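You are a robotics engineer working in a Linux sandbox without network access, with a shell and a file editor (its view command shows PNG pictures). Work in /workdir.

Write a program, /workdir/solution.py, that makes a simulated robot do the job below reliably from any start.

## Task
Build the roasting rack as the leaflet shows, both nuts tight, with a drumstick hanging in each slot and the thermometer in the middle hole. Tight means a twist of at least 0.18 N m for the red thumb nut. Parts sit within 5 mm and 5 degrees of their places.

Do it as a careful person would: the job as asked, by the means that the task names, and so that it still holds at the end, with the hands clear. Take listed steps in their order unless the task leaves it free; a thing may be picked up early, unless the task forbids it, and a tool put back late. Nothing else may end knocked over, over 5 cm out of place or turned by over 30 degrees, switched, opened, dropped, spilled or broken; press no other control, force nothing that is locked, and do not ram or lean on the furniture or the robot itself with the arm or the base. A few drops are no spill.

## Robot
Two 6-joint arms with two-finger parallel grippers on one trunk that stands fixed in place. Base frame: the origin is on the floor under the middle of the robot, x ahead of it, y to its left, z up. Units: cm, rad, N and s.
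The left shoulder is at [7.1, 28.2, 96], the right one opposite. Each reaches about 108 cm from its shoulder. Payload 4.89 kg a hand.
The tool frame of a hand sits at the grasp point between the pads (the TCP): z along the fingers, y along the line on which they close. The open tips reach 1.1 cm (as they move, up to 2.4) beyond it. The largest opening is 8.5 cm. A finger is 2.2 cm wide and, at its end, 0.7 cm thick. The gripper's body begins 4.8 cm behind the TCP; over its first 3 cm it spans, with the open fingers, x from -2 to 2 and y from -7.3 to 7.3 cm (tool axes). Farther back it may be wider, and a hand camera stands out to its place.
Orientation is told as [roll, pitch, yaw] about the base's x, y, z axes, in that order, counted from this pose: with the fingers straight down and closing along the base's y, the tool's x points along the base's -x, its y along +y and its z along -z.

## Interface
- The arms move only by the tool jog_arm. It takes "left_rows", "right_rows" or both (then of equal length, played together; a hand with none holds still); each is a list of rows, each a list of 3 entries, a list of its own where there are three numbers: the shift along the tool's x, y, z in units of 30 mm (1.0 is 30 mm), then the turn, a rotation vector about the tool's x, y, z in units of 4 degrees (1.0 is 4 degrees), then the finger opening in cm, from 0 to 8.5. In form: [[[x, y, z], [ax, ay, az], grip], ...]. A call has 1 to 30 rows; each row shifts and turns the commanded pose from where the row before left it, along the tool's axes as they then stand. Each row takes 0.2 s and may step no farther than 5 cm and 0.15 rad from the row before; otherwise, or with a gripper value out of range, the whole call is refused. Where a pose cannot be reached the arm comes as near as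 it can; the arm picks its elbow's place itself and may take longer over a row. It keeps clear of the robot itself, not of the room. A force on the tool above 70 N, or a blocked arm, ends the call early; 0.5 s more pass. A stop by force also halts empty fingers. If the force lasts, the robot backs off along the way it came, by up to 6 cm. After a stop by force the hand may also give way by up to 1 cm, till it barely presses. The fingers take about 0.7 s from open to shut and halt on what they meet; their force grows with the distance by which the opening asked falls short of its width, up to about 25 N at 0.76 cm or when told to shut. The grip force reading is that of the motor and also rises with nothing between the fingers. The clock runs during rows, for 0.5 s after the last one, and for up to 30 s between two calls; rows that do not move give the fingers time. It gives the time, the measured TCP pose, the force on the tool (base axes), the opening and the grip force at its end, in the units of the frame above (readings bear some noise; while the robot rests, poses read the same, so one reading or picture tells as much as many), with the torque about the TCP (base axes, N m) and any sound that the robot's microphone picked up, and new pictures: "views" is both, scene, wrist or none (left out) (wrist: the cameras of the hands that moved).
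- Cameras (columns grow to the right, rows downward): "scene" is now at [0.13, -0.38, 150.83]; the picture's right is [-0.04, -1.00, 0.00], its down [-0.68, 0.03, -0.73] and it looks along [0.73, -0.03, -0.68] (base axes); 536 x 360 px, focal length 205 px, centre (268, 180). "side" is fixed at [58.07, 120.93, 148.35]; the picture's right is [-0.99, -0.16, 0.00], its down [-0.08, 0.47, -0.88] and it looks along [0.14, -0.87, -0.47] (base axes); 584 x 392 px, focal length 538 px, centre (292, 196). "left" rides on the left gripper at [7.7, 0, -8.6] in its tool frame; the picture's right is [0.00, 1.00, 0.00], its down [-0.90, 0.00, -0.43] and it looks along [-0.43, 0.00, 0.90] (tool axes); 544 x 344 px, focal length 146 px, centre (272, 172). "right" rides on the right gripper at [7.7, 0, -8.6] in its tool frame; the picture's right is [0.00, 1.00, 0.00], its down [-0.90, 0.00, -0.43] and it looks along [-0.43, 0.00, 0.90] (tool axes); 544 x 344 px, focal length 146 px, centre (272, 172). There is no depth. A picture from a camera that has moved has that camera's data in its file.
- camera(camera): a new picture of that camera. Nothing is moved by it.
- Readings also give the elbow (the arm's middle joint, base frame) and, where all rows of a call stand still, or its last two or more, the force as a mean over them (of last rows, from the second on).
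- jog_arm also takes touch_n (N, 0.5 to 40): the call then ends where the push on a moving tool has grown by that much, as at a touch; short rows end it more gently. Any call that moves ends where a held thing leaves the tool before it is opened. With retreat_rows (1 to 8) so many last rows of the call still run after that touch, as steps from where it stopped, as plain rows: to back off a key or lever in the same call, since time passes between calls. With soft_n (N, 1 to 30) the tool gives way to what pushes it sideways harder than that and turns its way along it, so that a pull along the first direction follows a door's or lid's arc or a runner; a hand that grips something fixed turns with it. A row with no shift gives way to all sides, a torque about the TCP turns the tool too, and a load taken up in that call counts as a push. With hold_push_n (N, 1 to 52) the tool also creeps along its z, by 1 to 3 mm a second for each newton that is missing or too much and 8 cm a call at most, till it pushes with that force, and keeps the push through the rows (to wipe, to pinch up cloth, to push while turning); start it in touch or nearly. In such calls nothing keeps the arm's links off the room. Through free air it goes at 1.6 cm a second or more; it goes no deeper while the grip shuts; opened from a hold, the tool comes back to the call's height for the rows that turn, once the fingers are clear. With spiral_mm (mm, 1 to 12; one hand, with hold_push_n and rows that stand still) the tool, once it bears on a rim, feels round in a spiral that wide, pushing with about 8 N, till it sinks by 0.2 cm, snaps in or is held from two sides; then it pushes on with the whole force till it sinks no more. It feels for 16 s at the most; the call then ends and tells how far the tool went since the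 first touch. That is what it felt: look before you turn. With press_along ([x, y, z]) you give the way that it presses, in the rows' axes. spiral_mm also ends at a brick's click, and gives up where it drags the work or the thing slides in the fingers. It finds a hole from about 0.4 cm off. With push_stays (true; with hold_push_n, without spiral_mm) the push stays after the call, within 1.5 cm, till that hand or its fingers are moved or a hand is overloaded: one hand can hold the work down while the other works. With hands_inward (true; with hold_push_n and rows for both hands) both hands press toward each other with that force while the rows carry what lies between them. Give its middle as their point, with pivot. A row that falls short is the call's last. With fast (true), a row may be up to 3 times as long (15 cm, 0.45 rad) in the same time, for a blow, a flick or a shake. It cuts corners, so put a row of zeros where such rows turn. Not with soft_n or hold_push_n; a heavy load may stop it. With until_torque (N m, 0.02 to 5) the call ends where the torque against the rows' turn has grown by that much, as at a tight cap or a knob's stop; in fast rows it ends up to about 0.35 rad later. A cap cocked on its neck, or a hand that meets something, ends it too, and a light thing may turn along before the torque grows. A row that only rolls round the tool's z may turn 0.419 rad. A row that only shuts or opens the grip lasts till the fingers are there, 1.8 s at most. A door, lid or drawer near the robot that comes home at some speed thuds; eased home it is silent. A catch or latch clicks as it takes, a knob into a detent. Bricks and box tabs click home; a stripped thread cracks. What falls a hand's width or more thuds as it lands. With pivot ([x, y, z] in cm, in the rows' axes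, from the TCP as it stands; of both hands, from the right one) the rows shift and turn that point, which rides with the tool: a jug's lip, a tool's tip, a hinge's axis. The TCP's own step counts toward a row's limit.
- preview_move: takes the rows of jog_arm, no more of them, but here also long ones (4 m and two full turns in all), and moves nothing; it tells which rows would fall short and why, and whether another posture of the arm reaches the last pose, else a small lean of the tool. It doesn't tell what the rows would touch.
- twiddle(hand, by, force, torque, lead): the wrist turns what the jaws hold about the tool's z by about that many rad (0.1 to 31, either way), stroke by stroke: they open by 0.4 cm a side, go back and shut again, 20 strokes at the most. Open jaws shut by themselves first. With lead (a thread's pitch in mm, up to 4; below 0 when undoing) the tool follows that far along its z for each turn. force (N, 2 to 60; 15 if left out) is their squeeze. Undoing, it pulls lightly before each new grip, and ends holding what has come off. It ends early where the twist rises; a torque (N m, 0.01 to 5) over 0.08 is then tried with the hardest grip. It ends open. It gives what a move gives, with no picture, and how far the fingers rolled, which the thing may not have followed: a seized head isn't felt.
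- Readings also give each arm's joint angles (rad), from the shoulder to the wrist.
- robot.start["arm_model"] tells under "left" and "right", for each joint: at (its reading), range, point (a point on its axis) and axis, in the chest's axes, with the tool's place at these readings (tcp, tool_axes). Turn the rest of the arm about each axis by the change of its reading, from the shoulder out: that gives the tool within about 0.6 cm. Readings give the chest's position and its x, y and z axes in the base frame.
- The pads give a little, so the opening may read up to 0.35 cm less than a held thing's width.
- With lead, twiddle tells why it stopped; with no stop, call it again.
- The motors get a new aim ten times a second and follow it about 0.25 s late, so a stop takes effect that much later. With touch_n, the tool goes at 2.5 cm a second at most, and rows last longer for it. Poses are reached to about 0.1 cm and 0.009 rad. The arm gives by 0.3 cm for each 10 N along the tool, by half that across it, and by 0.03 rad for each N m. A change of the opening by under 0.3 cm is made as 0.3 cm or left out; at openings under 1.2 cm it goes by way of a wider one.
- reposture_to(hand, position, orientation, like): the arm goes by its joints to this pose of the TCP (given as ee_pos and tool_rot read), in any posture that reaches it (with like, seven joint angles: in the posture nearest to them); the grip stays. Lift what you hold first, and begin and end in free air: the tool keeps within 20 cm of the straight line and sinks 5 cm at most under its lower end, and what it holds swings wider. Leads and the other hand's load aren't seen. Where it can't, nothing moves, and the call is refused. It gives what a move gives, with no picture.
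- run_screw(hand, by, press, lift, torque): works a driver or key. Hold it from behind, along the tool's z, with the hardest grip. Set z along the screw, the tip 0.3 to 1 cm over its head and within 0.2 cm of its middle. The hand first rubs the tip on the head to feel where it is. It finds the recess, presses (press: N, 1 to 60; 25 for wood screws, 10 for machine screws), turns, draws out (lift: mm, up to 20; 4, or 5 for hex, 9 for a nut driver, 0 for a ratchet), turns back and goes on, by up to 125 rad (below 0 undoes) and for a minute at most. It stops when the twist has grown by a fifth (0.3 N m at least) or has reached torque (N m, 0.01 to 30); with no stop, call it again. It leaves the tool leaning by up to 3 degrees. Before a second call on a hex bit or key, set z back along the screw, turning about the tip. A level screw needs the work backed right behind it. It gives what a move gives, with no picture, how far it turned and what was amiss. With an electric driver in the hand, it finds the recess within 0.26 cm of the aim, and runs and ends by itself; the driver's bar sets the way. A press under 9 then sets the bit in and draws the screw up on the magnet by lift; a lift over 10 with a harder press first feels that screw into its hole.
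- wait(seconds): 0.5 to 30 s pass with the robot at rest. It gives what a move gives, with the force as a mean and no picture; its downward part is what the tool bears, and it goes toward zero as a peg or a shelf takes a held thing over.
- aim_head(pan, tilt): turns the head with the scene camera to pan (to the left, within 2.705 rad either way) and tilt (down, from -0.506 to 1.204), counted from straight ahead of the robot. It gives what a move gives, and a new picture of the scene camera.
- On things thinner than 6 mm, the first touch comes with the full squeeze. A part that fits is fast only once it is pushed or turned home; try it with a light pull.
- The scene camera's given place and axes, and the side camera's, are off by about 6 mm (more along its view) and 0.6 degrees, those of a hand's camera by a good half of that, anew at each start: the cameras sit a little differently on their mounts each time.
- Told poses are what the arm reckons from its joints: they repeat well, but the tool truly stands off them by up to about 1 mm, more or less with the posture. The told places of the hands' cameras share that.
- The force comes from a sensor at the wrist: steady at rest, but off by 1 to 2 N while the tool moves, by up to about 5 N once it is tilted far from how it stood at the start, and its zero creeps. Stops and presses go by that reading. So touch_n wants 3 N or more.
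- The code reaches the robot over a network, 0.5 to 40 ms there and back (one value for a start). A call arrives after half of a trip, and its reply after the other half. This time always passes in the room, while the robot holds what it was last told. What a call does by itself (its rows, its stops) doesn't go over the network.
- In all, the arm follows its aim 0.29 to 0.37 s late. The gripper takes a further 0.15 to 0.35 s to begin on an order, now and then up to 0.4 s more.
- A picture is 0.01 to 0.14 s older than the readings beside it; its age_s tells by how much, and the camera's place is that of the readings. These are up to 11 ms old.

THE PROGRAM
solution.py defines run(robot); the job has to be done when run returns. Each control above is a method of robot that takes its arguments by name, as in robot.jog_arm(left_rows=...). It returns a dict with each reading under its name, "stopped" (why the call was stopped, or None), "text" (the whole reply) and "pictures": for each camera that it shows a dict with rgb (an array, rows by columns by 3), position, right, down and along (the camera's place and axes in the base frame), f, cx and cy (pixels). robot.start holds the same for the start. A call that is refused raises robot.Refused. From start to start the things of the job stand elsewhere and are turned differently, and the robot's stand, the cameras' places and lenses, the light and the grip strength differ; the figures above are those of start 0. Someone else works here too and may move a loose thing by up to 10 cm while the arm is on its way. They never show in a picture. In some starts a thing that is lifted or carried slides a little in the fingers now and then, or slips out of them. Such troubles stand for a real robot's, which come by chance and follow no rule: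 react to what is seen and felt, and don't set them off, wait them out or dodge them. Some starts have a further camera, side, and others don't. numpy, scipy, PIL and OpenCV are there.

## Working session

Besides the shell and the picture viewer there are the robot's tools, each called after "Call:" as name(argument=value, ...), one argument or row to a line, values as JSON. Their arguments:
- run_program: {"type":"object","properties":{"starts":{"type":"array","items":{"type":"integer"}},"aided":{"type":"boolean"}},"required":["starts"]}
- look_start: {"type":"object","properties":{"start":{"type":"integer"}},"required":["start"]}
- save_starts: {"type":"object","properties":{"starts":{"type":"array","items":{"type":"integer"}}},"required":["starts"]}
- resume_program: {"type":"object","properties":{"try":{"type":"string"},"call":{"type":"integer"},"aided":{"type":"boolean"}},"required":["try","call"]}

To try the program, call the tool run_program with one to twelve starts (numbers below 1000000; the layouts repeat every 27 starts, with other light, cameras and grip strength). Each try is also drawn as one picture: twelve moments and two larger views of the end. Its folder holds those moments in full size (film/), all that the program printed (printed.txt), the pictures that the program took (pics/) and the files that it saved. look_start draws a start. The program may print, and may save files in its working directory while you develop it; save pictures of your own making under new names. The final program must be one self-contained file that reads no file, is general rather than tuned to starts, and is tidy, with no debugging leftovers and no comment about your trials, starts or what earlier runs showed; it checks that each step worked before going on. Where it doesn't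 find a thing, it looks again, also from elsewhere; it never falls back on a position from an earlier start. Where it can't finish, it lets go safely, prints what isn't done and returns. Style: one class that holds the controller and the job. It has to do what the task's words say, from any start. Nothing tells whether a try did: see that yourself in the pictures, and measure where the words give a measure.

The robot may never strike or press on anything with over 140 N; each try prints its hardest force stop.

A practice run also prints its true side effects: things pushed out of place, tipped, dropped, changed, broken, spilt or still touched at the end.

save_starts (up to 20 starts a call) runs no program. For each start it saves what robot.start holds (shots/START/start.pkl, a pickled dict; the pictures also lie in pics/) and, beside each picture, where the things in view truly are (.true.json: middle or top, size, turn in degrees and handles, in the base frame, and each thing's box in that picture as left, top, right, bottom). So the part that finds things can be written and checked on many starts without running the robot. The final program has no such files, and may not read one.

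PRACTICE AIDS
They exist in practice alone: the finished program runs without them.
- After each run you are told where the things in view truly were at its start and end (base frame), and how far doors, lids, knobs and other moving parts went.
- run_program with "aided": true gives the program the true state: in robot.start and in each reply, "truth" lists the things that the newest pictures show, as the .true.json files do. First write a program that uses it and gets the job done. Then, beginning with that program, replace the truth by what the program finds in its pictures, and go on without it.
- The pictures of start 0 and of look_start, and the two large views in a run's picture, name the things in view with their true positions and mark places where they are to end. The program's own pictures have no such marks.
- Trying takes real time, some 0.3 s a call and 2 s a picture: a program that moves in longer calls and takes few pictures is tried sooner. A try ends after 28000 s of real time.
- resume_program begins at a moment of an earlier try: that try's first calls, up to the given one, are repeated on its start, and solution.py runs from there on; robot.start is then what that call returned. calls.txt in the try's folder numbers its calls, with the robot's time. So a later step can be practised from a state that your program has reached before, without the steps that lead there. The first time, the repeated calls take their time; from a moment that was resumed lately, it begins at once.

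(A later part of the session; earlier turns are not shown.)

```bash
cd /workdir; sed -n 541,800p src/f_job.py
```

```text
        if way.cost == np.inf:
            raise RuntimeError(f"the {part.name} cannot be brought to its place as it is held")
        return way.tool

    def put_down(self, hand, rest):
        part = self.held[hand]
        goal = self.tool_for(hand, [rest], 3 * Z)
        self.go(hand, shifted(goal, 2 * Z), 0.3)
        self.feel(hand, shifted(goal, -0.5 * Z), 4, 0.15)
        self.release(hand)
        part.pose = matched(part, rest)

    # Fitting a part to its seat

    def move_rack(self, motion):
        for item in self.things:
            if item.seated:
                item.pose = motion @ item.pose

    def track_rack(self, views, *but):
        """Follows the rack, which may slide on the board, by its rail."""
        rail = self.parts("rail")[0]
        poses = [frame(axes=turn(Z, a) @ rail.pose[:3, :3]) for a in np.arange(-2, 2.1, 0.5)]
        for found in self.search("rail", views, poses, [at(rail.pose)], rail, *but, play=LEVEL, span=1.0):
            self.move_rack(found.pose @ inv(rail.pose))

    def find_rack(self):
        """Looks for the rack afresh, by its pan, in case it has been moved far."""
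        views = self.overview("left") + self.overview("right")
        poses = [frame(axes=turn(Z, a) @ self.pan.pose[:3, :3]) for a in range(-15, 16, 3)]
        spots = at(self.pan.pose) + grid((-6, 6, 6), (-6, 6, 6), 0)
        for found in self.search("pan", views, poses, spots, self.pan, *self.parts("socket"), play=LEVEL):
            if apart(found.pose, self.pan.pose) > 0.8:
                self.move_rack(found.pose @ inv(self.pan.pose))

    def observe(self, cameras, part, play, supports):
        """Measures a part together with the things that are to bear it; tells whether all of them show."""
        views = [self.look(camera) for camera in cameras]
        if self.parts("rail")[0].seated:
            self.track_rack(views, part)
        return self.measure(views, (part, play), *((item, BUILT[item.kind]) for item in supports),
                            least=SEEN if part.grip is None else SEEN / 2)

    def align(self, hand, seat):
        """Brings the held part just before its seat, while the cameras see the two together.

        Returns the pose of the tool that has it seated.
        """
        part = self.held[hand]
        self.go(hand, shifted(self.tool_for(hand, seat.poses(), seat.entry), seat.entry + seat.standoff), 0.3)
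        if OTHER[hand] in self.cameras(hand, seat):
            self.opening[OTHER[hand]] = 2.0
            self.watch(OTHER[hand], seat.points(), part, eyes=[at(self.tool(hand) @ CAMERA)])
        in_hand = (0.5, 0.1, 0.5, 0.4, KINDS[part.kind].pivot, 0.4)
        for attempt in range(4):
            supports = [] if attempt and part.kind == "rail" else seat.supports
            if not self.observe(self.cameras(hand, seat), part, in_hand, supports):
                raise RuntimeError(f"the {part.name} or its place does not show")
            goal = self.tool_for(hand, seat.poses(), seat.entry)
            if attempt and apart(self.tool(hand), shifted(goal, seat.entry)) < 0.4:
                break
            self.move(hand, shifted(goal, seat.entry), 0.7, 0.3)
        return goal

    def cameras(self, hand, seat):
        return [hand, OTHER[hand]] if len(seat.points()) else [hand]

    def hops(self, count):
        """Offsets at which to try a hole: its measured place first, then round about it."""
        yield 0 * X
        for _ in range(count - 1):
            self.hop = turn(Z, 137) @ self.hop
            yield self.hop

    def push_home(self, hand, seat, goal, force, slack):
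        """Lowers the held part till it bears; short of its seat by more than slack, it hops and tries again."""
        for hop in self.hops(5):
            self.move(hand, shifted(goal, hop + seat.entry - 0.2 * Z), 0.5, 0.3)
            self.feel(hand, shifted(goal, hop - 0.3 * Z), force, 0.15)
            if self.tool(hand)[2, 3] - goal[2, 3] < slack:
                return
        self.move(hand, shifted(goal, seat.entry), 0.5)
        raise RuntimeError(f"the {self.held[hand].name} did not go in")

    def set_post(self, hand, seat, goal):
        self.push_home(hand, seat, goal, 10, 1.8)
        self.release(hand)

    def set_rail(self, hand, seat, goal):
        self.push_home(hand, seat, goal, 6, 0.35)
        self.release(hand)

    def set_nut(self, hand, seat, goal):
        self.park(OTHER[hand])
        for hop in self.hops(3):
            self.move(hand, shifted(goal, hop + seat.entry - 0.2 * Z), 0.5, 0.3)
            if self.start_thread(hand, shifted(goal, hop)):
                return self.tighten(hand)
            self.move(hand, shifted(self.tool(hand), 0.6 * Z), 0.3)
        raise RuntimeError(f"the {self.held[hand].name} did not catch its thread")

    def start_thread(self, hand, goal):
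        """Sets the nut on its stud and turns it on; a light pull then tells whether it has caught."""
        nut = self.held[hand]
        free = self.force(hand)
        self.feel(hand, shifted(goal, -0.8 * Z), 4, 0.1)
        forth = min(ROLL_LIMIT - 0.3 - posture(hand, self.tool(hand)[None])[1][0], 3.5)
        back = min(forth - 2.5, 0)
        rolls = np.r_[np.arange(0, back, -0.14), np.arange(back, forth, 0.14)]
        self.jog(hand, [nut.pose @ frame(axes=turn(Z, -np.degrees(r))) @ inv(nut.grip) for r in rolls], hold_push_n=4)
        down = self.tool(hand)
        self.jog(hand, between(down, shifted(down, 0.5 * Z), 0.1, 0.1))
        if (free - self.force(hand))[2] < 1.2:
            return False
        self.move(hand, down, 0.1, 0.1)
        return True

    def tighten(self, hand):
        nut, self.held[hand] = self.held[hand], None
        nut.grip, start = None, self.tool(hand)
        for _ in range(7):
            stopped = self.call("twiddle", hand=hand, by=31, force=15, torque=TIGHT, lead=1.0) or ""
            if "torque asked" in stopped or "nothing" in stopped:
                break
        nut.pose = shifted(nut.pose, at(self.tool(hand)) - at(start))
        self.set_jaws(hand, KINDS["nut"].release)
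        self.move(hand, shifted(self.tool(hand), 3 * Z))
        if "torque asked" not in stopped:
            raise RuntimeError(f"the {nut.name} is not tight")

    def hang_drumstick(self, hand, seat, goal):
        drumstick = self.held[hand]
        self.feel(hand, shifted(goal, Z + 0.2 * X), 5, 0.3)
        if goal[0, 3] - self.tool(hand)[0, 3] > 0.35:
            self.move(hand, shifted(goal, seat.entry), 0.5)
            raise RuntimeError(f"the {drumstick.name} did not go into its slot")
        self.feel(hand, shifted(goal, -0.2 * Z), 3, 0.12)
        self.release(hand)
        for _ in range(3):
            self.nudge(hand, seat, goal[:3, :3])
            if self.inspect(hand, drumstick, seat) or drumstick.lost:
                return

    def nudge(self, hand, seat, axes):
        """Pushes a hanging drumstick by its knuckle, with shut fingers, to the end of its slot."""
        edge = finger_reach(0) * axes[:, 2] + 1.1 * axes[:, 0]
        goal = frame(at(seat.final(), (-1.4, 0, KNUCKLE[0][0] + 0.35)) - edge, axes)
        self.set_jaws(hand, 0)
        self.go(hand, shifted(goal, -3.5 * X), 0.3)
        self.feel(hand, goal, 3, 0.25)
        self.move(hand, shifted(goal, -3.5 * X), 0.7)

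    def set_thermometer(self, hand, seat, goal):
        self.push_home(hand, seat, goal, 4, 3.5)
        self.release(hand)

    def inspect(self, hand, part, seat):
        """Looks whether the part which was just let go sits in its place."""
        part.pose = matched(part, seat.final())
        cameras = [hand] if part.kind == "nut" else self.cameras(hand, seat)
        part.lost = not (self.observe(cameras, part, LET_GO, []) or self.examine(part, LET_GO))
        final = seat.final()
        miss = at(inv(final), middle_of(part)) - KINDS[part.kind].middle
        if not part.lost and norm(miss) < seat.allowed and lean(inv(final) @ part.pose) < 6:
            part.pose, part.seated = shifted(part.pose, -miss[2] * Z), True
        return part.seated

    def install(self, seat):
        """Gets a part into a seat, going at it anew when something goes wrong."""
        for attempt in range(7):
            try:
                if attempt in (2, 4):
                    self.empty_hands()
                    self.find_rack()
                hand = next((hand for hand in SIDE if self.held[hand]), None) or self.fetch(seat)
                part = self.held[hand]
                seat.fit(hand, seat, self.align(hand, seat))
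                if part.seated or self.inspect(hand, part, seat):
                    return
                raise RuntimeError(f"the {part.name} does not sit in its place")
            except RuntimeError as trouble:
                print(f"Trouble with {seat.name}: {trouble}.")
        raise RuntimeError(f"{seat.name} failed again and again")

    def empty_hands(self):
        """Puts what a hand holds down on the board, at the nearest place that it can get to."""
        for hand, part in self.held.items():
            for rest in self.resting_places(part) if part else []:
                with contextlib.suppress(RuntimeError):
                    if self.held[hand]:
                        self.put_down(hand, rest)

    def stand_clear(self):
        self.empty_hands()
        for hand in SIDE:
            with contextlib.suppress(RuntimeError):
                self.park(hand)

    # The job

    def seats(self):
        """The places to fill, in the leaflet's order.

        Each tells the part's final pose, the poses to bring it to, the way back out from there,
        the points that have to be seen, the things that bear it, and the step that fits it.
        """
        pan, rail, posts = self.pan, self.parts("rail")[0], self.parts("post")

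        def seat(name, kind, base, fit, supports, entry, poses=(frame(),), final=frame(), points=(0.2 * Z,),
                 standoff=0 * Z, grasps=None, allowed=0.6):
            return Record(name=name, kind=kind, fit=fit, supports=supports, entry=entry, standoff=standoff, grasps=grasps, allowed=allowed,
                          poses=lambda: [base() @ pose for pose in poses], final=lambda: base() @ final,
                          points=lambda: at(base(), points))

        def on(item, point):
            return lambda: frame(at(item.pose, point), levelled(pan.pose)[:3, :3])

        def across_posts():
            right, left = sorted((at(post.pose, (POST_SHOULDER + RAIL_THICKNESS) * Z) for post in posts), key=lambda p: p[1])
            return frame((left + right) / 2, turn(Z, np.degrees(np.arctan2(right[0] - left[0], left[1] - right[1]))))

        for socket in self.parts("socket")[::-1]:
            yield seat("the post in the " + socket.name, "post", on(socket, -SOCKET_DEPTH * Z), self.set_post, [socket],
                       3.9 * Z, points=(3.3 * Z, 4.0 * Z), standoff=0.8 * Z)
        yield seat("the rail", "rail", across_posts, self.set_rail, posts, 1.7 * Z,
                   points=np.zeros((0, 3)), standoff=0.5 * Z - 6 * X)
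        for hand, side in reversed(SIDE.items()):
            yield seat(f"the {hand} nut", "nut", on(rail, (0, side * POST_SPAN, STUD)), self.set_nut, [rail], 0.8 * Z,
                       [frame(axes=turn(Y, -a)) for a in (0, 1.5, 3, 4.5)], frame(-STUD * Z), points=(0.2 * Z, 2.4 * Z),
                       standoff=0.8 * Z, grasps=1, allowed=1.0)
        neck = frame(-KNUCKLE[0][0] * Z)
        for number in (2, 1, 0, 3, 4, 5):
            yield seat(f"the drumstick in slot {number + 1}", "drumstick", on(rail, (SLOT_END - 0.62, SLOTS[number], 0)),
                       self.hang_drumstick, [rail], Z - 4 * X, [frame(axes=turn(Y, a)) @ neck for a in range(0, 16, 3)], neck,
                       points=(0.2 * Z, -3 * X + 1.3 * Z), standoff=-X)
        yield seat("the thermometer", "thermometer", on(rail, PROBE_HOLE), self.set_thermometer, [rail], 7.4 * Z,
                   points=(0.2 * Z, 1.2 * Z), standoff=1.2 * Z)

    def build(self):
        undone, seats = ["the whole rack"], []
        try:
            self.take_stock()
            seats = self.seats()
            for seat in seats:
                undone = [seat.name]
                self.install(seat)
            print("The rack is built.")
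        except (RuntimeError, LookupError) as trouble:
            print(f"Stopped, as {trouble}. Not done: {', '.join(undone + [seat.name for seat in seats])}.")
        self.stand_clear()


def run(robot):
    RackBuilder(robot).build()
```

```bash
cd /workdir; cat tools/devtail.py; cat tools/build.py; cat tools/off.py; cat tools/state.py; cat tools/ed.py; cat tools/d.sh; ls runs | tail -40
```

```text
# ---- dev wrapper ----
import pickle, time, traceback, copy
np.set_printoptions(precision=2,suppress=True,linewidth=170)
TRUE={'post':('post',8.8),'rail':('rail',None),'nut':('nut',.8),'drumstick':('drum',0),'thermometer':('thermo',-2.75),'pan':('pan',None),'socket':('pan',None),'tray':('tray',None)}
DEV=Record(truth=[],log=[],out=[],views=[],job=None,t0=time.time(),depth=0)
def say(*a):
    DEV.out.append('%6.1f '%DEV.job.reading['time']+'  '*DEV.depth+' '.join(str(x) for x in a))
def centre_of(t):
    return at(t.pose,{'post':(0,0,8.8),'rail':(-.12,0,-.2),'nut':(0,0,.8),'thermometer':(0,0,-2.75),'pan':(.27,0,-1.8),'socket':(.27,-18.62*SIDE.get(t.name[:-7],0),-1.8),'tray':(0,0,.95)}.get(t.kind,(0,0,0)))
def versus(t,truth=None):
    truth=DEV.truth if truth is None else truth
    c=centre_of(t); s='%s sup %.2f at %s lean %.1f'%(t.name,t.support,c,lean(t.pose))
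    T=[u for u in truth if t.kind in TRUE and TRUE[t.kind][0] in u['name']]
    if T:
        u=min(T,key=lambda u:norm(u['centre']-c)); s+='/%s E%s'%(u['tilt'],c-u['centre'])
    return s
class Proxy:
    def __init__(s,r): s.r=r; s.start=r.start; s.Refused=r.Refused; s.n=0
    def __getattr__(s,k):
        def f(**a):
            r=getattr(s.r,k)(**a); s.n+=1
            if k=='camera':
                new=r.get('truth') or []
                DEV.last=r['pictures'][a['camera']]; DEV.new=new
                DEV.truth=new+[u for u in DEV.truth if not any(u['name']==w['name'] and norm(np.subtract(u['centre'],w['centre']))<2.5 for w in new)]
            elif r['stopped'] and 'as much as was asked' not in r['stopped']: say('#%d'%s.n,k,'STOP',r['stopped'][:110])
            return r
        return f
_look=RackBuilder.look
def look(self,camera):
    v=_look(self,camera); v.id=len(DEV.views)
    DEV.views.append(dict(png=cv2.imencode('.png',DEV.last['rgb'])[1],free=np.packbits(v.free>0),shape=v.free.shape,f=v.f,centre=v.centre,view=v,other_arm=v.other_arm,camera=camera,truth=DEV.new,time=self.reading['time'],call=self.robot.n,told={k:x for k,x in DEV.last.items() if k!='rgb'},
        tool=self.tool(camera) if camera in SIDE else None,gap=self.gap(camera) if camera in SIDE else None))
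    return v
RackBuilder.look=look
def snap(t): return dict(name=t.name,kind=t.kind,pose=t.pose.copy(),shape=getattr(t.shape,'__name__',None),play=t.play,hinge=t.hinge,blockers=t.blockers,support=t.support)
_measure=RackBuilder.measure
def measure(self,views,*wanted,**kw):
    before=[w[0].pose.copy() for w in wanted]; r=_measure(self,views,*wanted,**kw)
    truth=[u for v in views for u in DEV.views[v.id]['truth']]
    for w,b in zip(wanted,before): say('M%d'%len(DEV.log),versus(w[0],truth),'mv %.2f'%norm(at(b)-at(w[0].pose)))
    DEV.log.append(dict(views=[v.id for v in views],before=before,after=[snap(w[0]) for w in wanted]))
    return r
RackBuilder.measure=measure
_search=RackBuilder.search
def search(self,kind,views,*a,**kw):
    t=time.time(); r=_search(self,kind,views,*a,**kw); truth=[u for v in views for u in DEV.views[v.id]['truth']]
    if kw.get('span')!=1 or not r: say('search',kind,'%.1fs'%(time.time()-t),len(r))
    for x in r: say('S%d'%len(DEV.log),versus(x,truth))
    DEV.log.append(dict(views=[v.id for v in views],before=[x.pose for x in r],after=[snap(x) for x in r]))
    return r
RackBuilder.search=search
def trace(name,show=lambda s,a,r:''):
    if not hasattr(RackBuilder,name): return
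    f=getattr(RackBuilder,name)
    def g(self,*a,**k):
        say('#%d'%self.robot.n,name,*[x if isinstance(x,str) else x.name for x in a if isinstance(x,str) or hasattr(x,'name')]); DEV.depth+=1
        try: r=f(self,*a,**k)
        except (RuntimeError,LookupError) as e:
            if not getattr(e,'told',0):
                say('!!!',e if type(e) in (RuntimeError,LookupError) else traceback.format_exc()); e.told=1; DEV.bad=getattr(DEV,'bad',0)+1
                if DEV.bad>7: raise Exception('dev: too many troubles')
            raise
        finally: DEV.depth-=1
        t=show(self,a,r)
        if t: say('  ->',t)
        return r
    setattr(RackBuilder,name,g)
def hs(s,h): 
    r=s.reading; return 'p %s F %s T %s gap %s/%s'%(r[h+'_ee_pos'],r[h+'_wrist_force'],r[h+'_torque'],r[h+'_finger_gap'],r[h+'_grasp_force'])
def rv(T): return np.r_[T[:3,3],np.degrees(Rotation.from_matrix(T[:3,:3]).as_rotvec())]
trace('find_pan',lambda s,a,r:versus(s.pan))
trace('calibrate',lambda s,a,r:'%s views %d pan %s'%(rv(s.mount[a[0]]),len(a[1]),at(s.pan.pose)))
trace('feel',lambda s,a,r:'%s short %s %s'%(r,at(a[1])-at(s.tool(a[0])),hs(s,a[0])))
trace('force',lambda s,a,r:str(r))
_sj=RackBuilder.set_jaws
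def sj(s,h,o):
    _sj(s,h,o)
    if 3.5<o<4.3 and o!=3.8: say('jaws %.2f gap %s/%s'%(o,s.gap(h),s.reading[h+'_grasp_force']))
RackBuilder.set_jaws=sj
_inst=RackBuilder.install
def inst(s,seat):
    s.call('wait',seconds=.5); DEV.snaps[seat.name]=dict(call=s.robot.n,things=[dict(name=t.name,kind=t.kind,pose=t.pose.tolist(),seated=t.seated) for t in s.things],mount={h:m.tolist() for h,m in s.mount.items()},opening=dict(s.opening))
    return _inst(s,seat)
RackBuilder.install=inst; DEV.snaps={}
def peek(s,h,tag):
    s.robot.camera(camera=OTHER[h]); T=DEV.new or []; c=at(s.tool(h))
    d=min([u for u in T if 'drum' in u['name']],key=lambda u:abs(u['centre'][1]-c[1])+abs(u['centre'][2]-88),default=None); r=[u['centre'] for u in T if 'rail' in u['name']]
    if d and r: say('peek',tag,np.subtract(d['centre'],r[0]),'tilt',d['tilt'],'rail',r[0])
def peeked(name):
    f=getattr(RackBuilder,name)
    def g(s,h,*a,**k):
        p=s.held[h]; on=name=='nudge' or (p and p.kind=='drumstick' and lean(p.pose)<30)
        if on and name=='release': peek(s,h,'held')
        r=f(s,h,*a,**k)
        if on: peek(s,h,name)
        return r
    setattr(RackBuilder,name,g)
peeked('nudge')
trace('close_on',lambda s,a,r:hs(s,a[0]))
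for n in 'take_stock install take find_again put_down align release start_thread tighten inspect find_rack examine nudge'.split(): trace(n)
def run(robot):
    DEV.job=job=RackBuilder(Proxy(robot))
    try: (globals().get('dev_main') or RackBuilder.build)(job)
    except Exception: DEV.out.append(traceback.format_exc()); print(traceback.format_exc()[-200:])
    for v in DEV.views: v['pose']=v.pop('view').pose
    pickle.dump(dict(snaps=DEV.snaps,views=DEV.views,log=DEV.log,things=[snap(t) for t in job.things],mount=job.mount),open('log.pkl','wb'))
    open('dev.txt','w').write('\n'.join(DEV.out)+'\n')
    print('real %.0f s, robot %.0f s, views %d'%(time.time()-DEV.t0,job.reading['time'],len(DEV.views)))
    for l in DEV.out:
        if 0: print(l[:140])
"build.py [dev|final] [extra dev file]: concatenates src into solution.py"
import glob,sys
src=''.join(open(f).read() for f in sorted(glob.glob('/workdir/src/[a-z]_*.py')))
open('/workdir/rack.py','w').write(src)
mode=sys.argv[1] if len(sys.argv)>1 else 'dev'
if mode=='dev':
    src+='\n\n'+open('/workdir/tools/devtail.py').read()
    for f in sys.argv[2:]: src+='\n\n'+open(f).read()
open('/workdir/solution.py','w').write(src)
print(mode,len(src.splitlines()),'lines')
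"offline replay helpers; exec after building"
import sys,glob,pickle,time,numpy as np,cv2
from PIL import Image
for _f in sorted(glob.glob('/workdir/src/[a-z]_*.py')): exec(compile(open(_f).read(),_f,'exec'))
np.set_printoptions(precision=2,suppress=True,linewidth=170)
def load(d): return pickle.load(open('/workdir/runs/%s/log.pkl'%d,'rb'))
def mk(v,told=False):
    raw=cv2.imdecode(v['png'],1); t=v['told']
    pose=frame(t['position'],Rotation.from_matrix(np.column_stack([t[k] for k in('right','down','along')])).as_matrix()) if told else v['pose'].copy()
    return Record(raw=raw,rgb=cv2.GaussianBlur(raw.astype(np.float32)/255,(0,0),.6),slopes={},f=v['f'],centre=v['centre'],pose=pose,
        free=np.unpackbits(v['free'])[:np.prod(v['shape'])].reshape(v['shape']).astype(np.float32),other_arm=v['other_arm'],v=v,camera=v['camera'],tag=v.get('tag'))
def unsnap(s,pose=None):
    t=thing(s['name'],s['kind'],s['pose'].copy() if pose is None else pose.copy()); t.play,t.hinge,t.blockers,t.support=s['play'],s['hinge'],s['blockers'],s['support']
    if s['shape'] in globals(): t.shape=globals()[s['shape']]
    return t
def rv(T): return np.r_[T[:3,3],np.degrees(Rotation.from_matrix(T[:3,:3]).as_rotvec())]
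def overlay(v,parts,s=4,box=None,pad=12,dots=True):
    px=[draw(v,p.shape,p.pose,p.blockers)[1] for p in parts]; a=np.vstack(px+[project(v,np.array([middle_of(p) for p in parts]))[0]]) if px else None
    H,W=v.raw.shape[:2]
    l,t,r,b=box or (int(np.clip(a[:,0].min()-pad,0,W-20)),int(np.clip(a[:,1].min()-pad,0,H-20)),int(np.clip(a[:,0].max()+pad,20,W)),int(np.clip(a[:,1].max()+pad,20,H)))
    if s>20: s=min(10,s/max(r-l,b-t))
    im=cv2.resize(v.raw[t:b,l:r],None,fx=s,fy=s,interpolation=cv2.INTER_CUBIC)
    for a in px*dots:
        for q,f in zip(a,read(v.free,a)):
            cv2.circle(im,tuple(np.round(np.clip((q-(l,t)+.5)*s-.5,-9999,9999)).astype(int).tolist()),1 if s>1.5 else 0,(0,255,0) if f>.9 else (255,0,255),-1)
    return im
def save(path,ims,cols=1):
    rows=[]
    for k in range(0,len(ims),cols):
        r=ims[k:k+cols]; h=max(i.shape[0] for i in r)
        rows.append(np.hstack([np.pad(i,((0,h-i.shape[0]),(0,2),(0,0))) for i in r]))
    w=max(i.shape[1] for i in rows)
    Image.fromarray(np.vstack([np.pad(i,((0,2),(0,w-i.shape[1]),(0,0))) for i in rows])).save(path)
TRUE={'post':'post','rail':'rail','nut':'nut','drumstick':'drum','thermometer':'thermo','pan':'pan','tray':'tray'}
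def centre_of(t):
    return at(t.pose,{'post':(0,0,8.8),'rail':(-.12,0,-.2),'nut':(0,0,.8),'thermometer':(0,0,-2.75),'pan':(.27,0,-1.8),'tray':(0,0,.95)}.get(t.kind,(0,0,0)))
def err(t,truth):
    c=centre_of(t); T=[u for u in truth if t.kind in TRUE and TRUE[t.kind] in u['name']]
    return c-min(T,key=lambda u:norm(u['centre']-c))['centre'] if T else np.full(3,np.nan)
def plane(v,T,ar,br,s,g=1):
    u=np.arange(ar[0],ar[1],np.sign(ar[1]-ar[0])/s); w=np.arange(br[0],br[1],np.sign(br[1]-br[0])/s)
    P=at(T,np.stack([*np.meshgrid(u,w),np.zeros((len(w),len(u)))],-1)); px=project(v,P)[0].astype(np.float32)
    im=cv2.remap(v.raw,px,None,cv2.INTER_CUBIC).copy()
    if g:
        for k in np.arange(np.ceil(min(ar)/g)*g,max(ar),g):
            x=min(int(round(abs(k-ar[0])*s)),im.shape[1]-1); im[::6,x]=(0,255,0); cv2.putText(im,'%g'%k,(x+1,10),0,.35,(255,255,0))
        for k in np.arange(np.ceil(min(br)/g)*g,max(br),g):
            y=min(int(round(abs(k-br[0])*s)),im.shape[0]-1); im[y,::6]=(0,255,0); cv2.putText(im,'%g'%k,(1,y-1),0,.35,(255,255,0))
    return im
def job():
    return RackBuilder(Record(start={},Refused=KeyError))
"restore(run[, seat]) -> a Sim with the logged things"
import sys; ARGS=sys.argv[1:]; sys.argv=sys.argv[:1]
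exec(open('/workdir/tools/sim.py').read().split("if __name__")[0])
def restore(d,name):
    L=load(d); S=[v for k,v in L['snaps'].items() if name in k][0]; s=Sim(0,1)
    for t in S['things']:
        x=thing(t['name'],t['kind'],np.array(t['pose'])); x.seated=t['seated']; s.things.append(x)
    s.pan,s.board=s.parts('pan')[0],s.parts('board')[0]
    return s,[x for x in s.seats() if name in x.name][0],L
"edit helpers: exec in a script; sub(file, old, new), cut(file, from, to, new)"
import glob
def _p(k): return glob.glob('/workdir/src/%s_*.py'%k)[0] if len(k)==1 else '/workdir/'+k
def sub(k,old,new):
    s=open(_p(k)).read(); assert s.count(old)==1,(s.count(old),old); open(_p(k),'w').write(s.replace(old,new))
def cut(k,a,b,new):
    s=open(_p(k)).read(); assert s.count(a)==1,(s.count(a),a); i=s.index(a); j=s.index(b,i+1) if b else len(s); open(_p(k),'w').write(s[:i]+new+s[j:])
#!/bin/bash
# d.sh run [from-pattern] [lines]
sed -n "/${2:-install}/,\$p" /workdir/runs/$1/dev.txt | head -${3:-400} | cut -c1-170 | sed 's/  */ /g; s/\[ /[/g; s/ \]/]/g' | grep -v '#[0-9]* \(feel\|close_on\|release\|inspect\|force\|nudge\|align\)'
021_start10
021_start12
021_start18
021_start22
021_start26
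021_start5
021_start6
022_start3
023_start3
024_start3
025_start0
025_start14
025_start18
025_start26
025_start3
025_start5
026_start14
026_start18
026_start2
026_start26
026_start3
026_start5
027_start14
027_start26
027_start3
027_start5
028_start14
028_start26
028_start3
028_start5
029_start106
029_start112
029_start113
029_start114
029_start115
029_start117
029_start128
029_start22
029_start5
029_start8
```

```bash
cd /workdir; cat tools/sim.py; cat tools/simall.sh; cat tools/simfall.py; cat tools/mv.py; cat tools/resume.py; ls tools; df -h /workdir | tail -1; du -sh runs
```

```text
"sim.py layouts..: kinematic stand-in for the robot, to test the planner"
exec(open('/workdir/tools/off.py').read())
import json,traceback
def layout(n):
    T=[]
    for f in glob.glob('/workdir/shots/%d/pics/*.true.json'%n):
        for u in json.load(open(f))['things']:
            if not any(u['name']==w['name'] and norm(np.subtract(u['centre'],w['centre']))<1 for w in T): T.append(u)
    return T
class Sim(RackBuilder):
    def __init__(s,n,verbose=0,noise=0):
        r={'time':0}
        for h in SIDE: r.update({h+'_ee_pos':at(PARK[h]),h+'_tool_rot':[0,0,0],h+'_finger_gap':8.5,h+'_grasp_force':0,h+'_wrist_force':[0,0,0],h+'_torque':[0,0,0]})
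        super().__init__(Record(start=r,Refused=KeyError)); s.n=n; s.v=verbose; s.out=[]; s.target=None; s.low=(9,''); s.step=''; s.rng=np.random.default_rng(n+noise); s.noise=noise
    def take_stock(s):
        T=layout(s.n); c=[u['centre'] for u in T if 'rail' in u['name']][0]; x,y=round(c[0]-.1)-12.5,c[1]
        s.pan=thing('pan','pan',frame((x-.27,y,79))); s.board=thing('board','board',frame((x-1.5,y,75.4))); s.things+=[s.board,thing('stands','stands',s.board.pose),s.pan]
        s.things+=[thing(h+' socket','socket',s.pan.pose@frame(d*POST_SPAN*Y)) for h,d in SIDE.items()]
        for t in s.things[2:]: t.seated=True
        s.things+=[thing('tray','tray',frame((x+2.5,y+d*33.4,75.4))) for d in(1,-1)]
        s.things+=[thing('post %d'%k,'post',s.board.pose@frame(p)) for k,p in enumerate(POST_HOLES)]+[thing('rail','rail',s.board.pose@frame(RAIL_REST)),thing('thermometer','thermometer',s.board.pose@frame(PROBE_REST))]
        s.things+=[thing('drumstick %d'%k,'drumstick',frame((x+2.5,y+d,77.9),turn(Y,90))) for k,d in enumerate((40,33.4,26.8,-26.8,-33.4,-40))]
        N=[u for u in T if 'nut' in u['name']]; assert len(N)==2,N
        for k,u in enumerate(N): s.things.append(thing('nut %d'%k,'nut',frame(u['centre'],turn(Z,(u['yaw']%180+90) if u['tilt']>45 else 0)@turn(Y,90*(u['tilt']>45)))@frame(-.8*Z)))
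        if s.noise:
            for t in s.things: t.pose=shifted(t.pose,s.rng.normal(0,.08,3)*(1,1,.5))
    def say(s,*a):
        s.out.append(' '.join(map(str,a)))
        if s.v: print(s.out[-1])
    def call(s,control,**a):
        r=s.reading; r['stopped']=None
        for h in SIDE:
            if h+'_rows' in a:
                P=[s.tool(h)]
                for sh,tu,g in a[h+'_rows']: P.append(P[-1]@frame(np.multiply(sh,3),Rotation.from_rotvec(np.radians(tu)*4).as_matrix()))
                P=np.array(P); r['time']+=.2*len(P)+.3
                gap=max(g,KINDS[s.target.kind].width) if s.target and (s.held[h] or norm(middle_of(s.target)-at(P[-1]))<(4 if s.target.kind!='rail' else 7)) else g
                sp,ro,_=posture(h,P)
                if sp.min()<0 or abs(ro).max()>3.1: s.say('   UNREACHABLE',s.step,h,at(P[-1]),'%.1f %.1f'%(sp.min(),abs(ro).max()))
                else:
                    room=s.room(h,P,gap,s.target,other_arm=False).min()
                    if room>-9 and room<s.low[0]: s.low=(room,s.step+' '+'/'.join(f.name for f in traceback.extract_stack()[-5:-2])+' '+h+' '+s.who(h,P,gap))
                r[h+'_ee_pos']=at(P[-1]); r[h+'_tool_rot']=Rotation.from_matrix(P[-1][:3,:3]@DOWNWARD).as_euler('xyz'); r[h+'_finger_gap']=gap; r[h+'_grasp_force']=5*(g<gap)
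        for h,p in s.held.items():
            if p: p.pose=s.tool(h)@p.grip
        return 'torque asked' if control=='twiddle' else None
    def who(s,h,P,gap):
        B=np.concatenate([carried(hand_balls(gap),P),posture(h,P)[2]],1); T=[t for t in s.things if t is not s.target]
        c=[clearance(B,placed(SOLIDS[t.kind],t.pose)) for t in T]; k=int(np.argmin([x.min() for x in c])); i=c[k].argmin()
        b=clearance(B[i][:,None],placed(SOLIDS[T[k].kind],T[k].pose)).argmin(); n=len(hand_balls(gap))
        return '%s ball %s row %d/%d'%(T[k].name,hand_balls(gap)[b] if b<n else 'arm%d'%(b-n),i,len(P))
    def look(s,c): return Record(pose=s.tool(c)@CAMERA)
    def measure(s,*a,**k): return True
    def track_rack(s,*a): pass
    def feel(s,h,goal,force,step=.3):
        way=at(goal)-at(s.tool(h)); s.jog(h,between(s.tool(h),shifted(goal,-unit(way)*{10:.3,6:.3,4:.3,3:.1,5:.2*bool(s.held[h])}[force]),1,.05)); return True
    def start_thread(s,h,goal):
        s.move(h,goal); f=min(ROLL_LIMIT-.3-posture(h,s.tool(h)[None])[1][0],3.5); n=s.held[h]
        s.jog(h,[n.pose@frame(axes=turn(Z,-np.degrees(r)))@inv(n.grip) for r in np.arange(0,f,.14)]); return True
    def take(s,h,part,g):
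        s.target=part; T=part.pose@g; s.say('  take',h,part.name,middle_of(part),'along',T[:3,2],'spare %.1f roll %.1f'%tuple(x[0] for x in posture(h,T[None])[:2]),'room %.2f'%s.room(h,T[None],KINDS[part.kind].opening,part,other_arm=False)[0])
        return super().take(h,part,g)
    def put_down(s,h,rest): s.say('  put down',at(rest)); super().put_down(h,rest)
    def align(s,h,seat):
        T=super().align(h,seat); s.say('  put ',h,'along',T[:3,2],'spare %.1f roll %.1f'%tuple(x[0] for x in posture(h,T[None])[:2]),'room %.2f'%s.room(h,T[None],KINDS[seat.kind].release,s.target,other_arm=False)[0],'watcher %.0f'%norm(at(s.tool(OTHER[h])@CAMERA)-at(s.held[h].pose))); return T
    def install(s,seat):
        s.step=seat.name; s.say(seat.name); h=s.fetch(seat); p=s.held[h]; seat.fit(h,seat,s.align(h,seat)); assert p.seated or s.inspect(h,p,seat)
is_plausible=lambda *a:True
def simulate(n,v=0,noise=0):
    s=Sim(n,v,noise); t=time.time(); s.take_stock(); bad=''
    try:
        for seat in s.seats(): s.install(seat)
        s.stand_clear()
    except RuntimeError as e: bad='FAIL %s: %s %s'%(s.step,e,[f.name for f in traceback.extract_tb(e.__traceback__)][2:]); s.exc=e
    print(n,at(s.pan.pose)[:2],'%.0fs cpu %.0f'%(s.reading['time'],time.time()-t),'low %.2f %s'%s.low,'relays',sum('put down' in l for l in s.out),[l for l in s.out if 'UNR' in l][:1] or '',bad,flush=True); return s
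if __name__=='__main__':
    for n in [a for a in sys.argv[1:] if a.isdigit()]: simulate(int(n),'-v' in sys.argv,'-n' in sys.argv)
#!/bin/bash
cd /workdir; export OMP_NUM_THREADS=1 OPENBLAS_NUM_THREADS=1
(python tools/sim.py 0 2 4 6 8 10 12 14 16 18 20 22 24 26 $1 > /tmp/s0.txt 2>&1 & python tools/sim.py 1 3 5 7 9 11 13 15 17 19 21 23 25 $1 > /tmp/s1.txt 2>&1; wait)
cat /tmp/s0.txt /tmp/s1.txt | sort -n | sed 's/  */ /g; s/\[ /[/g; s/ \]/]/g; s/the drumstick in //; s/ball \[[^]]*\]//; s/row [0-9/]*//' | cut -c1-190
"simfall.py kind layout n: a part of that kind lies at random places; can the planner still fit it?"
import sys
ARGS=sys.argv[1:]; sys.argv=sys.argv[:1]
exec(open('/workdir/tools/sim.py').read().split("if __name__")[0])
kind,n,count=ARGS[0],int(ARGS[1]),int(ARGS[2]); rng=np.random.default_rng(int(ARGS[3]) if len(ARGS)>3 else 0)
for trial in range(count):
    s=Sim(n); s.take_stock(); seats=list(s.seats()); mine=[k for k,x in enumerate(seats) if x.kind==kind]; k=rng.choice(mine)
    for seat in seats[:k]:
        side=np.sign(seat.final()[1,3]-s.pan.pose[1,3]); p=max([p for p in s.parts(seat.kind) if not p.seated],key=lambda p:side*p.pose[1,3]); p.pose,p.seated=seat.final(),True
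    free=[p for p in s.parts(kind) if not p.seated]; p=free[0]
    for q in free[1:]: s.things=[t for t in s.things if t is not q]
    F=KINDS[kind].fallen
    while True:
        pose=F[0] if kind=='nut' and rng.random()<.5 else F[rng.integers(len(F))]
        p.pose=s.board.pose@shifted(pose,(rng.uniform(-17,9),rng.uniform(-30,30),0))
        if clearance(as_balls(placed(SOLIDS[kind],p.pose)),s.solids(p,s.board))>.2: break
    where='%s rel %s axis %s'%(seats[k].name,middle_of(p)-at(s.pan.pose),p.pose[:3,2]); t=time.time()
    try: s.install(seats[k]); r='ok'
    except RuntimeError as e: r='FAIL %s'%e
    print(where,r,'stops',sum('put down' in l for l in s.out),'cpu %.0f low %.2f'%(time.time()-t,s.low[0]),[l for l in s.out if 'UNR' in l][:1] or '',flush=True)
"mv.py run size M.. [full] [nodots] [only=k]: overlays of logged measurements into v/a.png"
exec(open('/workdir/tools/off.py').read())
L=load(sys.argv[1]); ims=[]; o=[a for a in sys.argv[3:] if not a.isdigit()]; n=0
only=[int(a[5:]) for a in o if a.startswith('only=')]
for m in [a for a in sys.argv[3:] if a.isdigit()]:
    e=L['log'][int(m)]; P=[unsnap(s) for k,s in enumerate(e['after']) if not only or k in only]; n=max(n,len(e['views']))
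    for i in e['views']: ims.append(overlay(mk(L['views'][i]),P,int(sys.argv[2]),(0,0,544,344) if 'full' in o else None,dots='nodots' not in o))
save('/workdir/v/a.png',ims,max(1,1150//int(sys.argv[2])))
"resume.py RUN 'seat name' [last seat name]: builds a dev solution that goes on from that seat; prints the call number"
import pickle,sys,subprocess
S=pickle.load(open('/workdir/runs/%s/log.pkl'%sys.argv[1],'rb'))['snaps']; name=[k for k in S if sys.argv[2] in k][0]; s=S[name]
open('/tmp/res.py','w').write('''
def dev_main(job):
    s=%r
    job.mount={h:np.array(m) for h,m in s['mount'].items()}; job.opening=s['opening']
    for t in s['things']:
        x=thing(t['name'],t['kind'],np.array(t['pose'])); x.seated=t['seated']; job.things.append(x)
    job.pan,job.board=job.parts('pan')[0],job.parts('board')[0]
    seats=job.seats
    def rest():
        on=False
        for seat in seats():
            on=on or seat.name==%r
            if on: yield seat
            if on and %r in seat.name: return
    job.seats=rest; job.take_stock=lambda:None; job.build()
'''%(s,name,(sys.argv[3:] or ['none'])[0]))
subprocess.run(['python','/workdir/tools/build.py','dev','/tmp/res.py']); print(name,'call',s['call'])
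build.py
d.sh
devtail.py
dv.py
ed.py
logv.py
mont.py
mv.py
off.py
prof.py
refit.py
resume.py
sim.py
simall.sh
simfall.py
state.py
summ.py
survey.py
sv.py
vis.py
/dev/vda        252G  3.8G   78G   5% /
2.3G	runs
```

```bash
cd /workdir; tools/d.sh 029_start5 'install the post' 45; echo ......; tail -40 runs/029_start114/dev.txt | cut -c1-170 | sed 's/  */ /g'
```

```text
 69.8 #46 install the post in the right socket
 88.4 #47 take right post 1
 95.8 M8 post 1 sup 0.57 at [75.42 27.57 84.64] lean 0.4/0 E[-0.08 0.07 0.04] mv 0.05
 97.7 M9 post 1 sup 0.62 at [75.4 27.53 84.65] lean 0.5/0 E[-0.1 0.03 0.05] mv 0.04
 100.3 -> False short [-0.06 -0.06 -0.05] p [75.45, 27.59, 86.1] F [0.2, 0.6, 0.5] T [0.02, 0.03, -0.05] gap 3.8/0.1
 102.8 -> p [75.45, 27.6, 86.1] F [0.1, 1.3, 0.2] T [0.03, -0.02, -0.11] gap 1.35/43.7
 119.4 M10 post 1 sup 0.47 at [89.31 -22.6 88.81] lean 3.0/4 E[0.11 -0. 2.91] mv 0.71
 119.4 M10 right socket sup 0.17 at [89.7 -4.07 77.23] lean 0.0/0 E[-3.3 10.73 0.03] mv 0.22
 122.4 M11 post 1 sup 0.45 at [89.48 -22.62 88.43] lean 0.5/1 E[-0.02 0.08 2.73] mv 0.12
 122.4 M11 right socket sup 0.07 at [89.7 -4.07 77.23] lean 0.0/0 E[-3.3 10.73 0.03] mv 0.00
 122.4 !!! the post 1 or its place does not show
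 126.5 M12 post 1 sup 0.45 at [89.48 -22.71 89.45] lean 0.2/1 E[-0.02 -0.01 2.85] mv 0.12
 126.5 M12 right socket sup 0.09 at [89.7 -4.07 77.23] lean 0.0/0 E[-3.3 10.73 0.03] mv 0.00
 126.5 !!! the post 1 or its place does not show
 126.5 #77 put_down right
 126.5 !!! the post 1 cannot be brought to its place as it is held
 126.5 #77 put_down right
 126.5 !!! the post 1 cannot be brought to its place as it is held
 126.5 #77 put_down right
 126.5 !!! the post 1 cannot be brought to its place as it is held
 126.5 #77 put_down right
 126.5 !!! the post 1 cannot be brought to its place as it is held
 126.5 #77 put_down right
 126.5 !!! the post 1 cannot be brought to its place as it is held
 126.5 #77 put_down right
 126.5 !!! the post 1 cannot be brought to its place as it is held
Traceback (most recent call last):
 File "solution.py", line 1528, in g
 try: r=f(self,*a,**k)
 ~^^^^^^^^^^^^^
 File "solution.py", line 1221, in put_down
 goal = self.tool_for(hand, [rest], 3 * Z)
 File "solution.py", line 1216, in tool_for
 raise RuntimeError(f"the {part.name} cannot be brought to its place as it is held")
RuntimeError: the post 1 cannot be brought to its place as it is held

During handling of the above exception, another exception occurred:

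Traceback (most recent call last):
 File "solution.py", line 1574, in run
 try: (globals().get('dev_main') or RackBuilder.build)(job)
......
 937.2 -> [ 0.6 0.3 -1. ]
 937.2 #384 feel left
 940.9 -> True short [ 0.03 0.02 -0.44] p [83.83, 29.71, 96.18] F [0.2, 0.6, -1.0] T [-0.08, 0.04, 0.0] gap 2.55/27.3
 947.1 #387 force left
 950.6 -> [ 0.4 0.4 -1.8]
 957.2 #392 start_thread left
 957.2 #392 force left
 960.7 -> [ 0.4 1. -1.7]
 960.7 #394 feel left
 964.1 -> True short [-0.01 -0.09 -0.45] p [83.76, 29.92, 96.19] F [0.3, 0.4, -0.6] T [-0.05, 0.05, -0.01] gap 2.55/27.8
 970.3 #397 force left
 973.8 -> [ 0.6 0.3 -1.5]
 979.5 #401 start_thread left
 979.5 #401 force left
 983.0 -> [ 0.4 1. -1.5]
 983.0 #403 feel left
 986.7 -> True short [-0.06 0.03 -0.45] p [83.93, 29.56, 96.19] F [0.1, 0.9, -0.7] T [-0.11, 0.06, -0.02] gap 2.55/27.7
 992.9 #406 force left
 996.5 -> [ 0.4 0.7 -1.4]
 997.6 #409 put_down left
1003.7 #412 feel left
1007.8 -> False short [ 0.09 0.07 -0.03] p [95.5, 26.87, 78.18] F [0.0, 0.6, -1.0] T [-0.1, 0.02, 0.01] gap 2.55/27.7
1007.8 #413 release left
1011.6 #416 find_rack
1076.6 search pan 3.7s 1
1076.6 S55 pan sup 0.65 at [84.52 10.98 77.31] lean 0.0/0 E[ 0.02 -0.02 0.11]
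1076.6 #456 take left nut 2
1076.6 !!! the left arm has no clear way
1076.6 #456 take left nut 2
1076.6 !!! the left arm has no clear way
1076.6 #456 find_rack
1140.6 search pan 4.0s 1
1140.6 S56 pan sup 0.65 at [84.53 10.99 77.31] lean 0.0/0 E[ 0.03 -0.01 0.11]
1140.6 #494 take left nut 2
1140.6 !!! the left arm has no clear way
1140.6 #494 take left nut 2
1140.6 !!! the left arm has no clear way
1140.6 #494 take left nut 2
1140.6 !!! the left arm has no clear way
1140.6 !!! the left nut failed again and again
```

```bash
cd /workdir; for r in 029_start106 029_start8 029_start114 029_start5; do echo == $r; grep -n -B3 '!!!' runs/$r/dev.txt | grep -A0 -B3 slipped | cut -c1-170 | sed 's/  */ /g'; done; grep -l 'left the tool\|slipped' runs/*/dev.txt
```

```text
== 029_start106
== 029_start8
91- 235.9 #153 close_on right nut 2
92- 238.4 -> p [72.65, -13.9, 78.09] F [0.0, -0.8, 0.7] T [0.1, 0.01, 0.02] gap 2.56/38.1
93- 238.4 #156 jog_arm STOP stopped in row 5 (right hand): the held thing left the tool; the commanded pose is now the measured one
94: 239.9 !!! the nut 2 slipped out of the fingers
== 029_start114
138- 627.0 -> p [73.0, -5.16, 78.15] F [0.2, 0.8, -0.6] T [-0.12, 0.03, 0.02] gap 2.55/26.9
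139- 628.8 #255 align left the left nut
140- 628.8 #256 jog_arm STOP stopped in row 16 (left hand): the held thing left the tool; the commanded pose is now the measured one
141: 632.6 !!! the nut 2 slipped out of the fingers
== 029_start5
runs/026_start2/dev.txt
runs/026_start26/dev.txt
runs/026_start3/dev.txt
runs/026_start5/dev.txt
runs/028_start3/dev.txt
runs/028_start5/dev.txt
runs/029_start106/dev.txt
runs/029_start113/dev.txt
runs/029_start114/dev.txt
runs/029_start22/dev.txt
runs/029_start8/dev.txt
```

```bash
cd /workdir; grep -n 'left the tool\|slipped' runs/02[6-9]*/dev.txt | cut -c1-200 | sed 's/  */ /g; s/; the commanded pose.*//'; echo; tools/d.sh 029_start106 'install the post' 40
```

```text
runs/026_start2/dev.txt:141: 690.3 #242 jog_arm STOP stopped in row 1 (right hand): the held thing left the tool
runs/026_start26/dev.txt:146: 729.6 #260 jog_arm STOP stopped in row 1 (right hand): the held thing left the tool
runs/026_start26/dev.txt:193: 841.0 #340 jog_arm STOP stopped in row 1 (right hand): the held thing left the tool
runs/026_start3/dev.txt:139: 687.2 #238 jog_arm STOP stopped in row 1 (right hand): the held thing left the tool
runs/026_start5/dev.txt:94: 227.3 #152 jog_arm STOP stopped in row 3 (right hand): the held thing left the tool
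runs/026_start5/dev.txt:95: 228.4 !!! the nut 1 slipped out of the fingers
runs/026_start5/dev.txt:233: 925.3 #424 jog_arm STOP stopped in row 6 (right hand): the held thing left the tool
runs/026_start5/dev.txt:240: 933.1 !!! the drumstick 4 slipped out of the fingers
runs/028_start3/dev.txt:267: 953.2 #426 jog_arm STOP stopped in row 1 (left hand): the held thing left the tool
runs/028_start5/dev.txt:132: 490.8 #219 jog_arm STOP stopped in row 16 (left hand): the held thing left the tool
runs/028_start5/dev.txt:133: 494.5 !!! the nut 2 slipped out of the fingers
runs/029_start106/dev.txt:316:1074.4 #524 jog_arm STOP stopped in row 1 (left hand): the held thing left the tool
runs/029_start113/dev.txt:176: 886.1 #317 jog_arm STOP stopped in row 1 (right hand): the held thing left the tool
runs/029_start113/dev.txt:180: 901.2 #330 jog_arm STOP stopped in row 1 (right hand): the held thing left the tool
runs/029_start113/dev.txt:209: 964.1 #373 jog_arm STOP stopped in row 1 (right hand): the held thing left the tool
runs/029_start113/dev.txt:210: 966.2 #374 jog_arm STOP stopped in row 1 (right hand): the held thing left the tool
runs/029_start113/dev.txt:212: 972.0 #379 jog_arm STOP stopped in row 1 (right hand): the held thing left the tool
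runs/029_start113/dev.txt:273:1106.6 #481 jog_arm STOP stopped in row 1 (left hand): the held thing left the tool
runs/029_start113/dev.txt:304:1176.7 #534 jog_arm STOP stopped in row 1 (left hand): the held thing left the tool
runs/029_start114/dev.txt:140: 628.8 #256 jog_arm STOP stopped in row 16 (left hand): the held thing left the tool
runs/029_start114/dev.txt:141: 632.6 !!! the nut 2 slipped out of the fingers
runs/029_start22/dev.txt:345:1384.7 #613 jog_arm STOP stopped in row 1 (left hand): the held thing left the tool
runs/029_start22/dev.txt:404:1517.1 #708 jog_arm STOP stopped in row 1 (left hand): the held thing left the tool
runs/029_start8/dev.txt:93: 238.4 #156 jog_arm STOP stopped in row 5 (right hand): the held thing left the tool
runs/029_start8/dev.txt:94: 239.9 !!! the nut 2 slipped out of the fingers
runs/029_start8/dev.txt:247: 947.3 #425 jog_arm STOP stopped in row 1 (left hand): the held thing left the tool

 68.3 #46 install the post in the right socket
 90.3 #47 take right post 1
 98.4 M8 post 1 sup 0.64 at [75.51 27.5 84.54] lean 0.3/0 E[0.01 -0. -0.06] mv 0.04
 100.4 M9 post 1 sup 0.68 at [75.52 27.5 84.54] lean 0.4/0 E[0.02 -0. -0.06] mv 0.03
 104.2 -> False short [0.07 0.01 -0.02] p [75.46, 27.49, 85.96] F [-0.3, -1.4, 1.3] T [0.13, 0.0, 0.09] gap 3.8/0.1
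 106.6 -> p [75.56, 27.48, 85.94] F [-0.4, -1.6, 1.0] T [0.14, -0.04, 0.11] gap 1.35/31.9
 124.2 M10 post 1 sup 0.55 at [89.24 -22.59 89.27] lean 0.8/1 E[0.04 0.01 -0.03] mv 0.10
 124.2 M10 right socket sup 0.72 at [89.47 -3.93 77.1] lean 0.0/0 E[-0.03 0.07 -0.1] mv 0.07
 127.4 M11 post 1 sup 0.51 at [89.17 -22.59 88.31] lean 0.3/1 E[0.07 0.01 -0.09] mv 0.06
 127.4 M11 right socket sup 0.66 at [89.5 -3.95 77.07] lean 0.0/0 E[-0. 0.05 -0.13] mv 0.04
 134.3 -> False short [-0.13 -0.04 -0.33] p [89.37, -22.53, 85.93] F [-1.1, -2.1, 5.9] T [-0.03, -0.01, 0.05] gap 1.35/31.5
 140.8 M12 post 1 sup 0.58 at [89.32 -22.53 84.53] lean 0.5/0 E[0.02 -0.03 -0.07] mv 0.09
 140.8 #80 install the post in the left socket
 141.9 #81 take left post 2
 150.9 M13 post 2 sup 0.57 at [75.51 34.59 84.55] lean 0.2/0 E[0.01 0.09 -0.05] mv 0.02
 153.7 M14 post 2 sup 0.65 at [75.49 34.62 84.56] lean 0.1/0 E[-0.01 0.12 -0.04] mv 0.02
 156.5 -> False short [0.04 -0. 0.14] p [75.46, 34.62, 85.82] F [-0.6, -0.4, 1.1] T [-0.01, 0.1, 0.08] gap 3.85/0.0
 159.0 -> p [75.48, 34.61, 85.92] F [-0.9, -0.6, 1.7] T [0.01, 0.1, 0.1] gap 1.35/31.8
 172.7 M15 post 2 sup 0.58 at [89.34 14.82 89.34] lean 1.3/0 E[0.04 0.12 0.04] mv 0.20
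 172.7 M15 left socket sup 0.55 at [89.44 -3.89 77.12] lean 0.0/0 E[-0.06 0.11 -0.08] mv 0.09
 176.0 M16 post 2 sup 0.55 at [89.17 14.71 88.53] lean 0.5/1 E[0.07 0.11 0.13] mv 0.06
 176.0 M16 left socket sup 0.49 at [89.41 -3.91 77.11] lean 0.0/0 E[-0.09 0.09 -0.09] mv 0.03
 181.8 -> True short [-0.03 -0.01 -1.55] p [89.03, 14.64, 86.96] F [-0.8, -0.7, -0.2] T [0.02, 0.06, 0.14] gap 1.35/31.5
 187.8 M17 post 2 sup 0.59 at [89.19 14.72 84.6] lean 0.6/0 E[-0.11 0.12 -0.] mv 0.10
 187.8 #116 install the rail
 188.9 #117 take right rail
 195.1 M18 rail sup 0.59 at [101.99 -3.97 76.96] lean 0.2/0 E[-0.11 0.03 -0.04] mv 0.13
 197.1 M19 rail sup 0.55 at [101.99 -3.99 76.98] lean 0.3/0 E[-0.11 0.01 -0.02] mv 0.03
```

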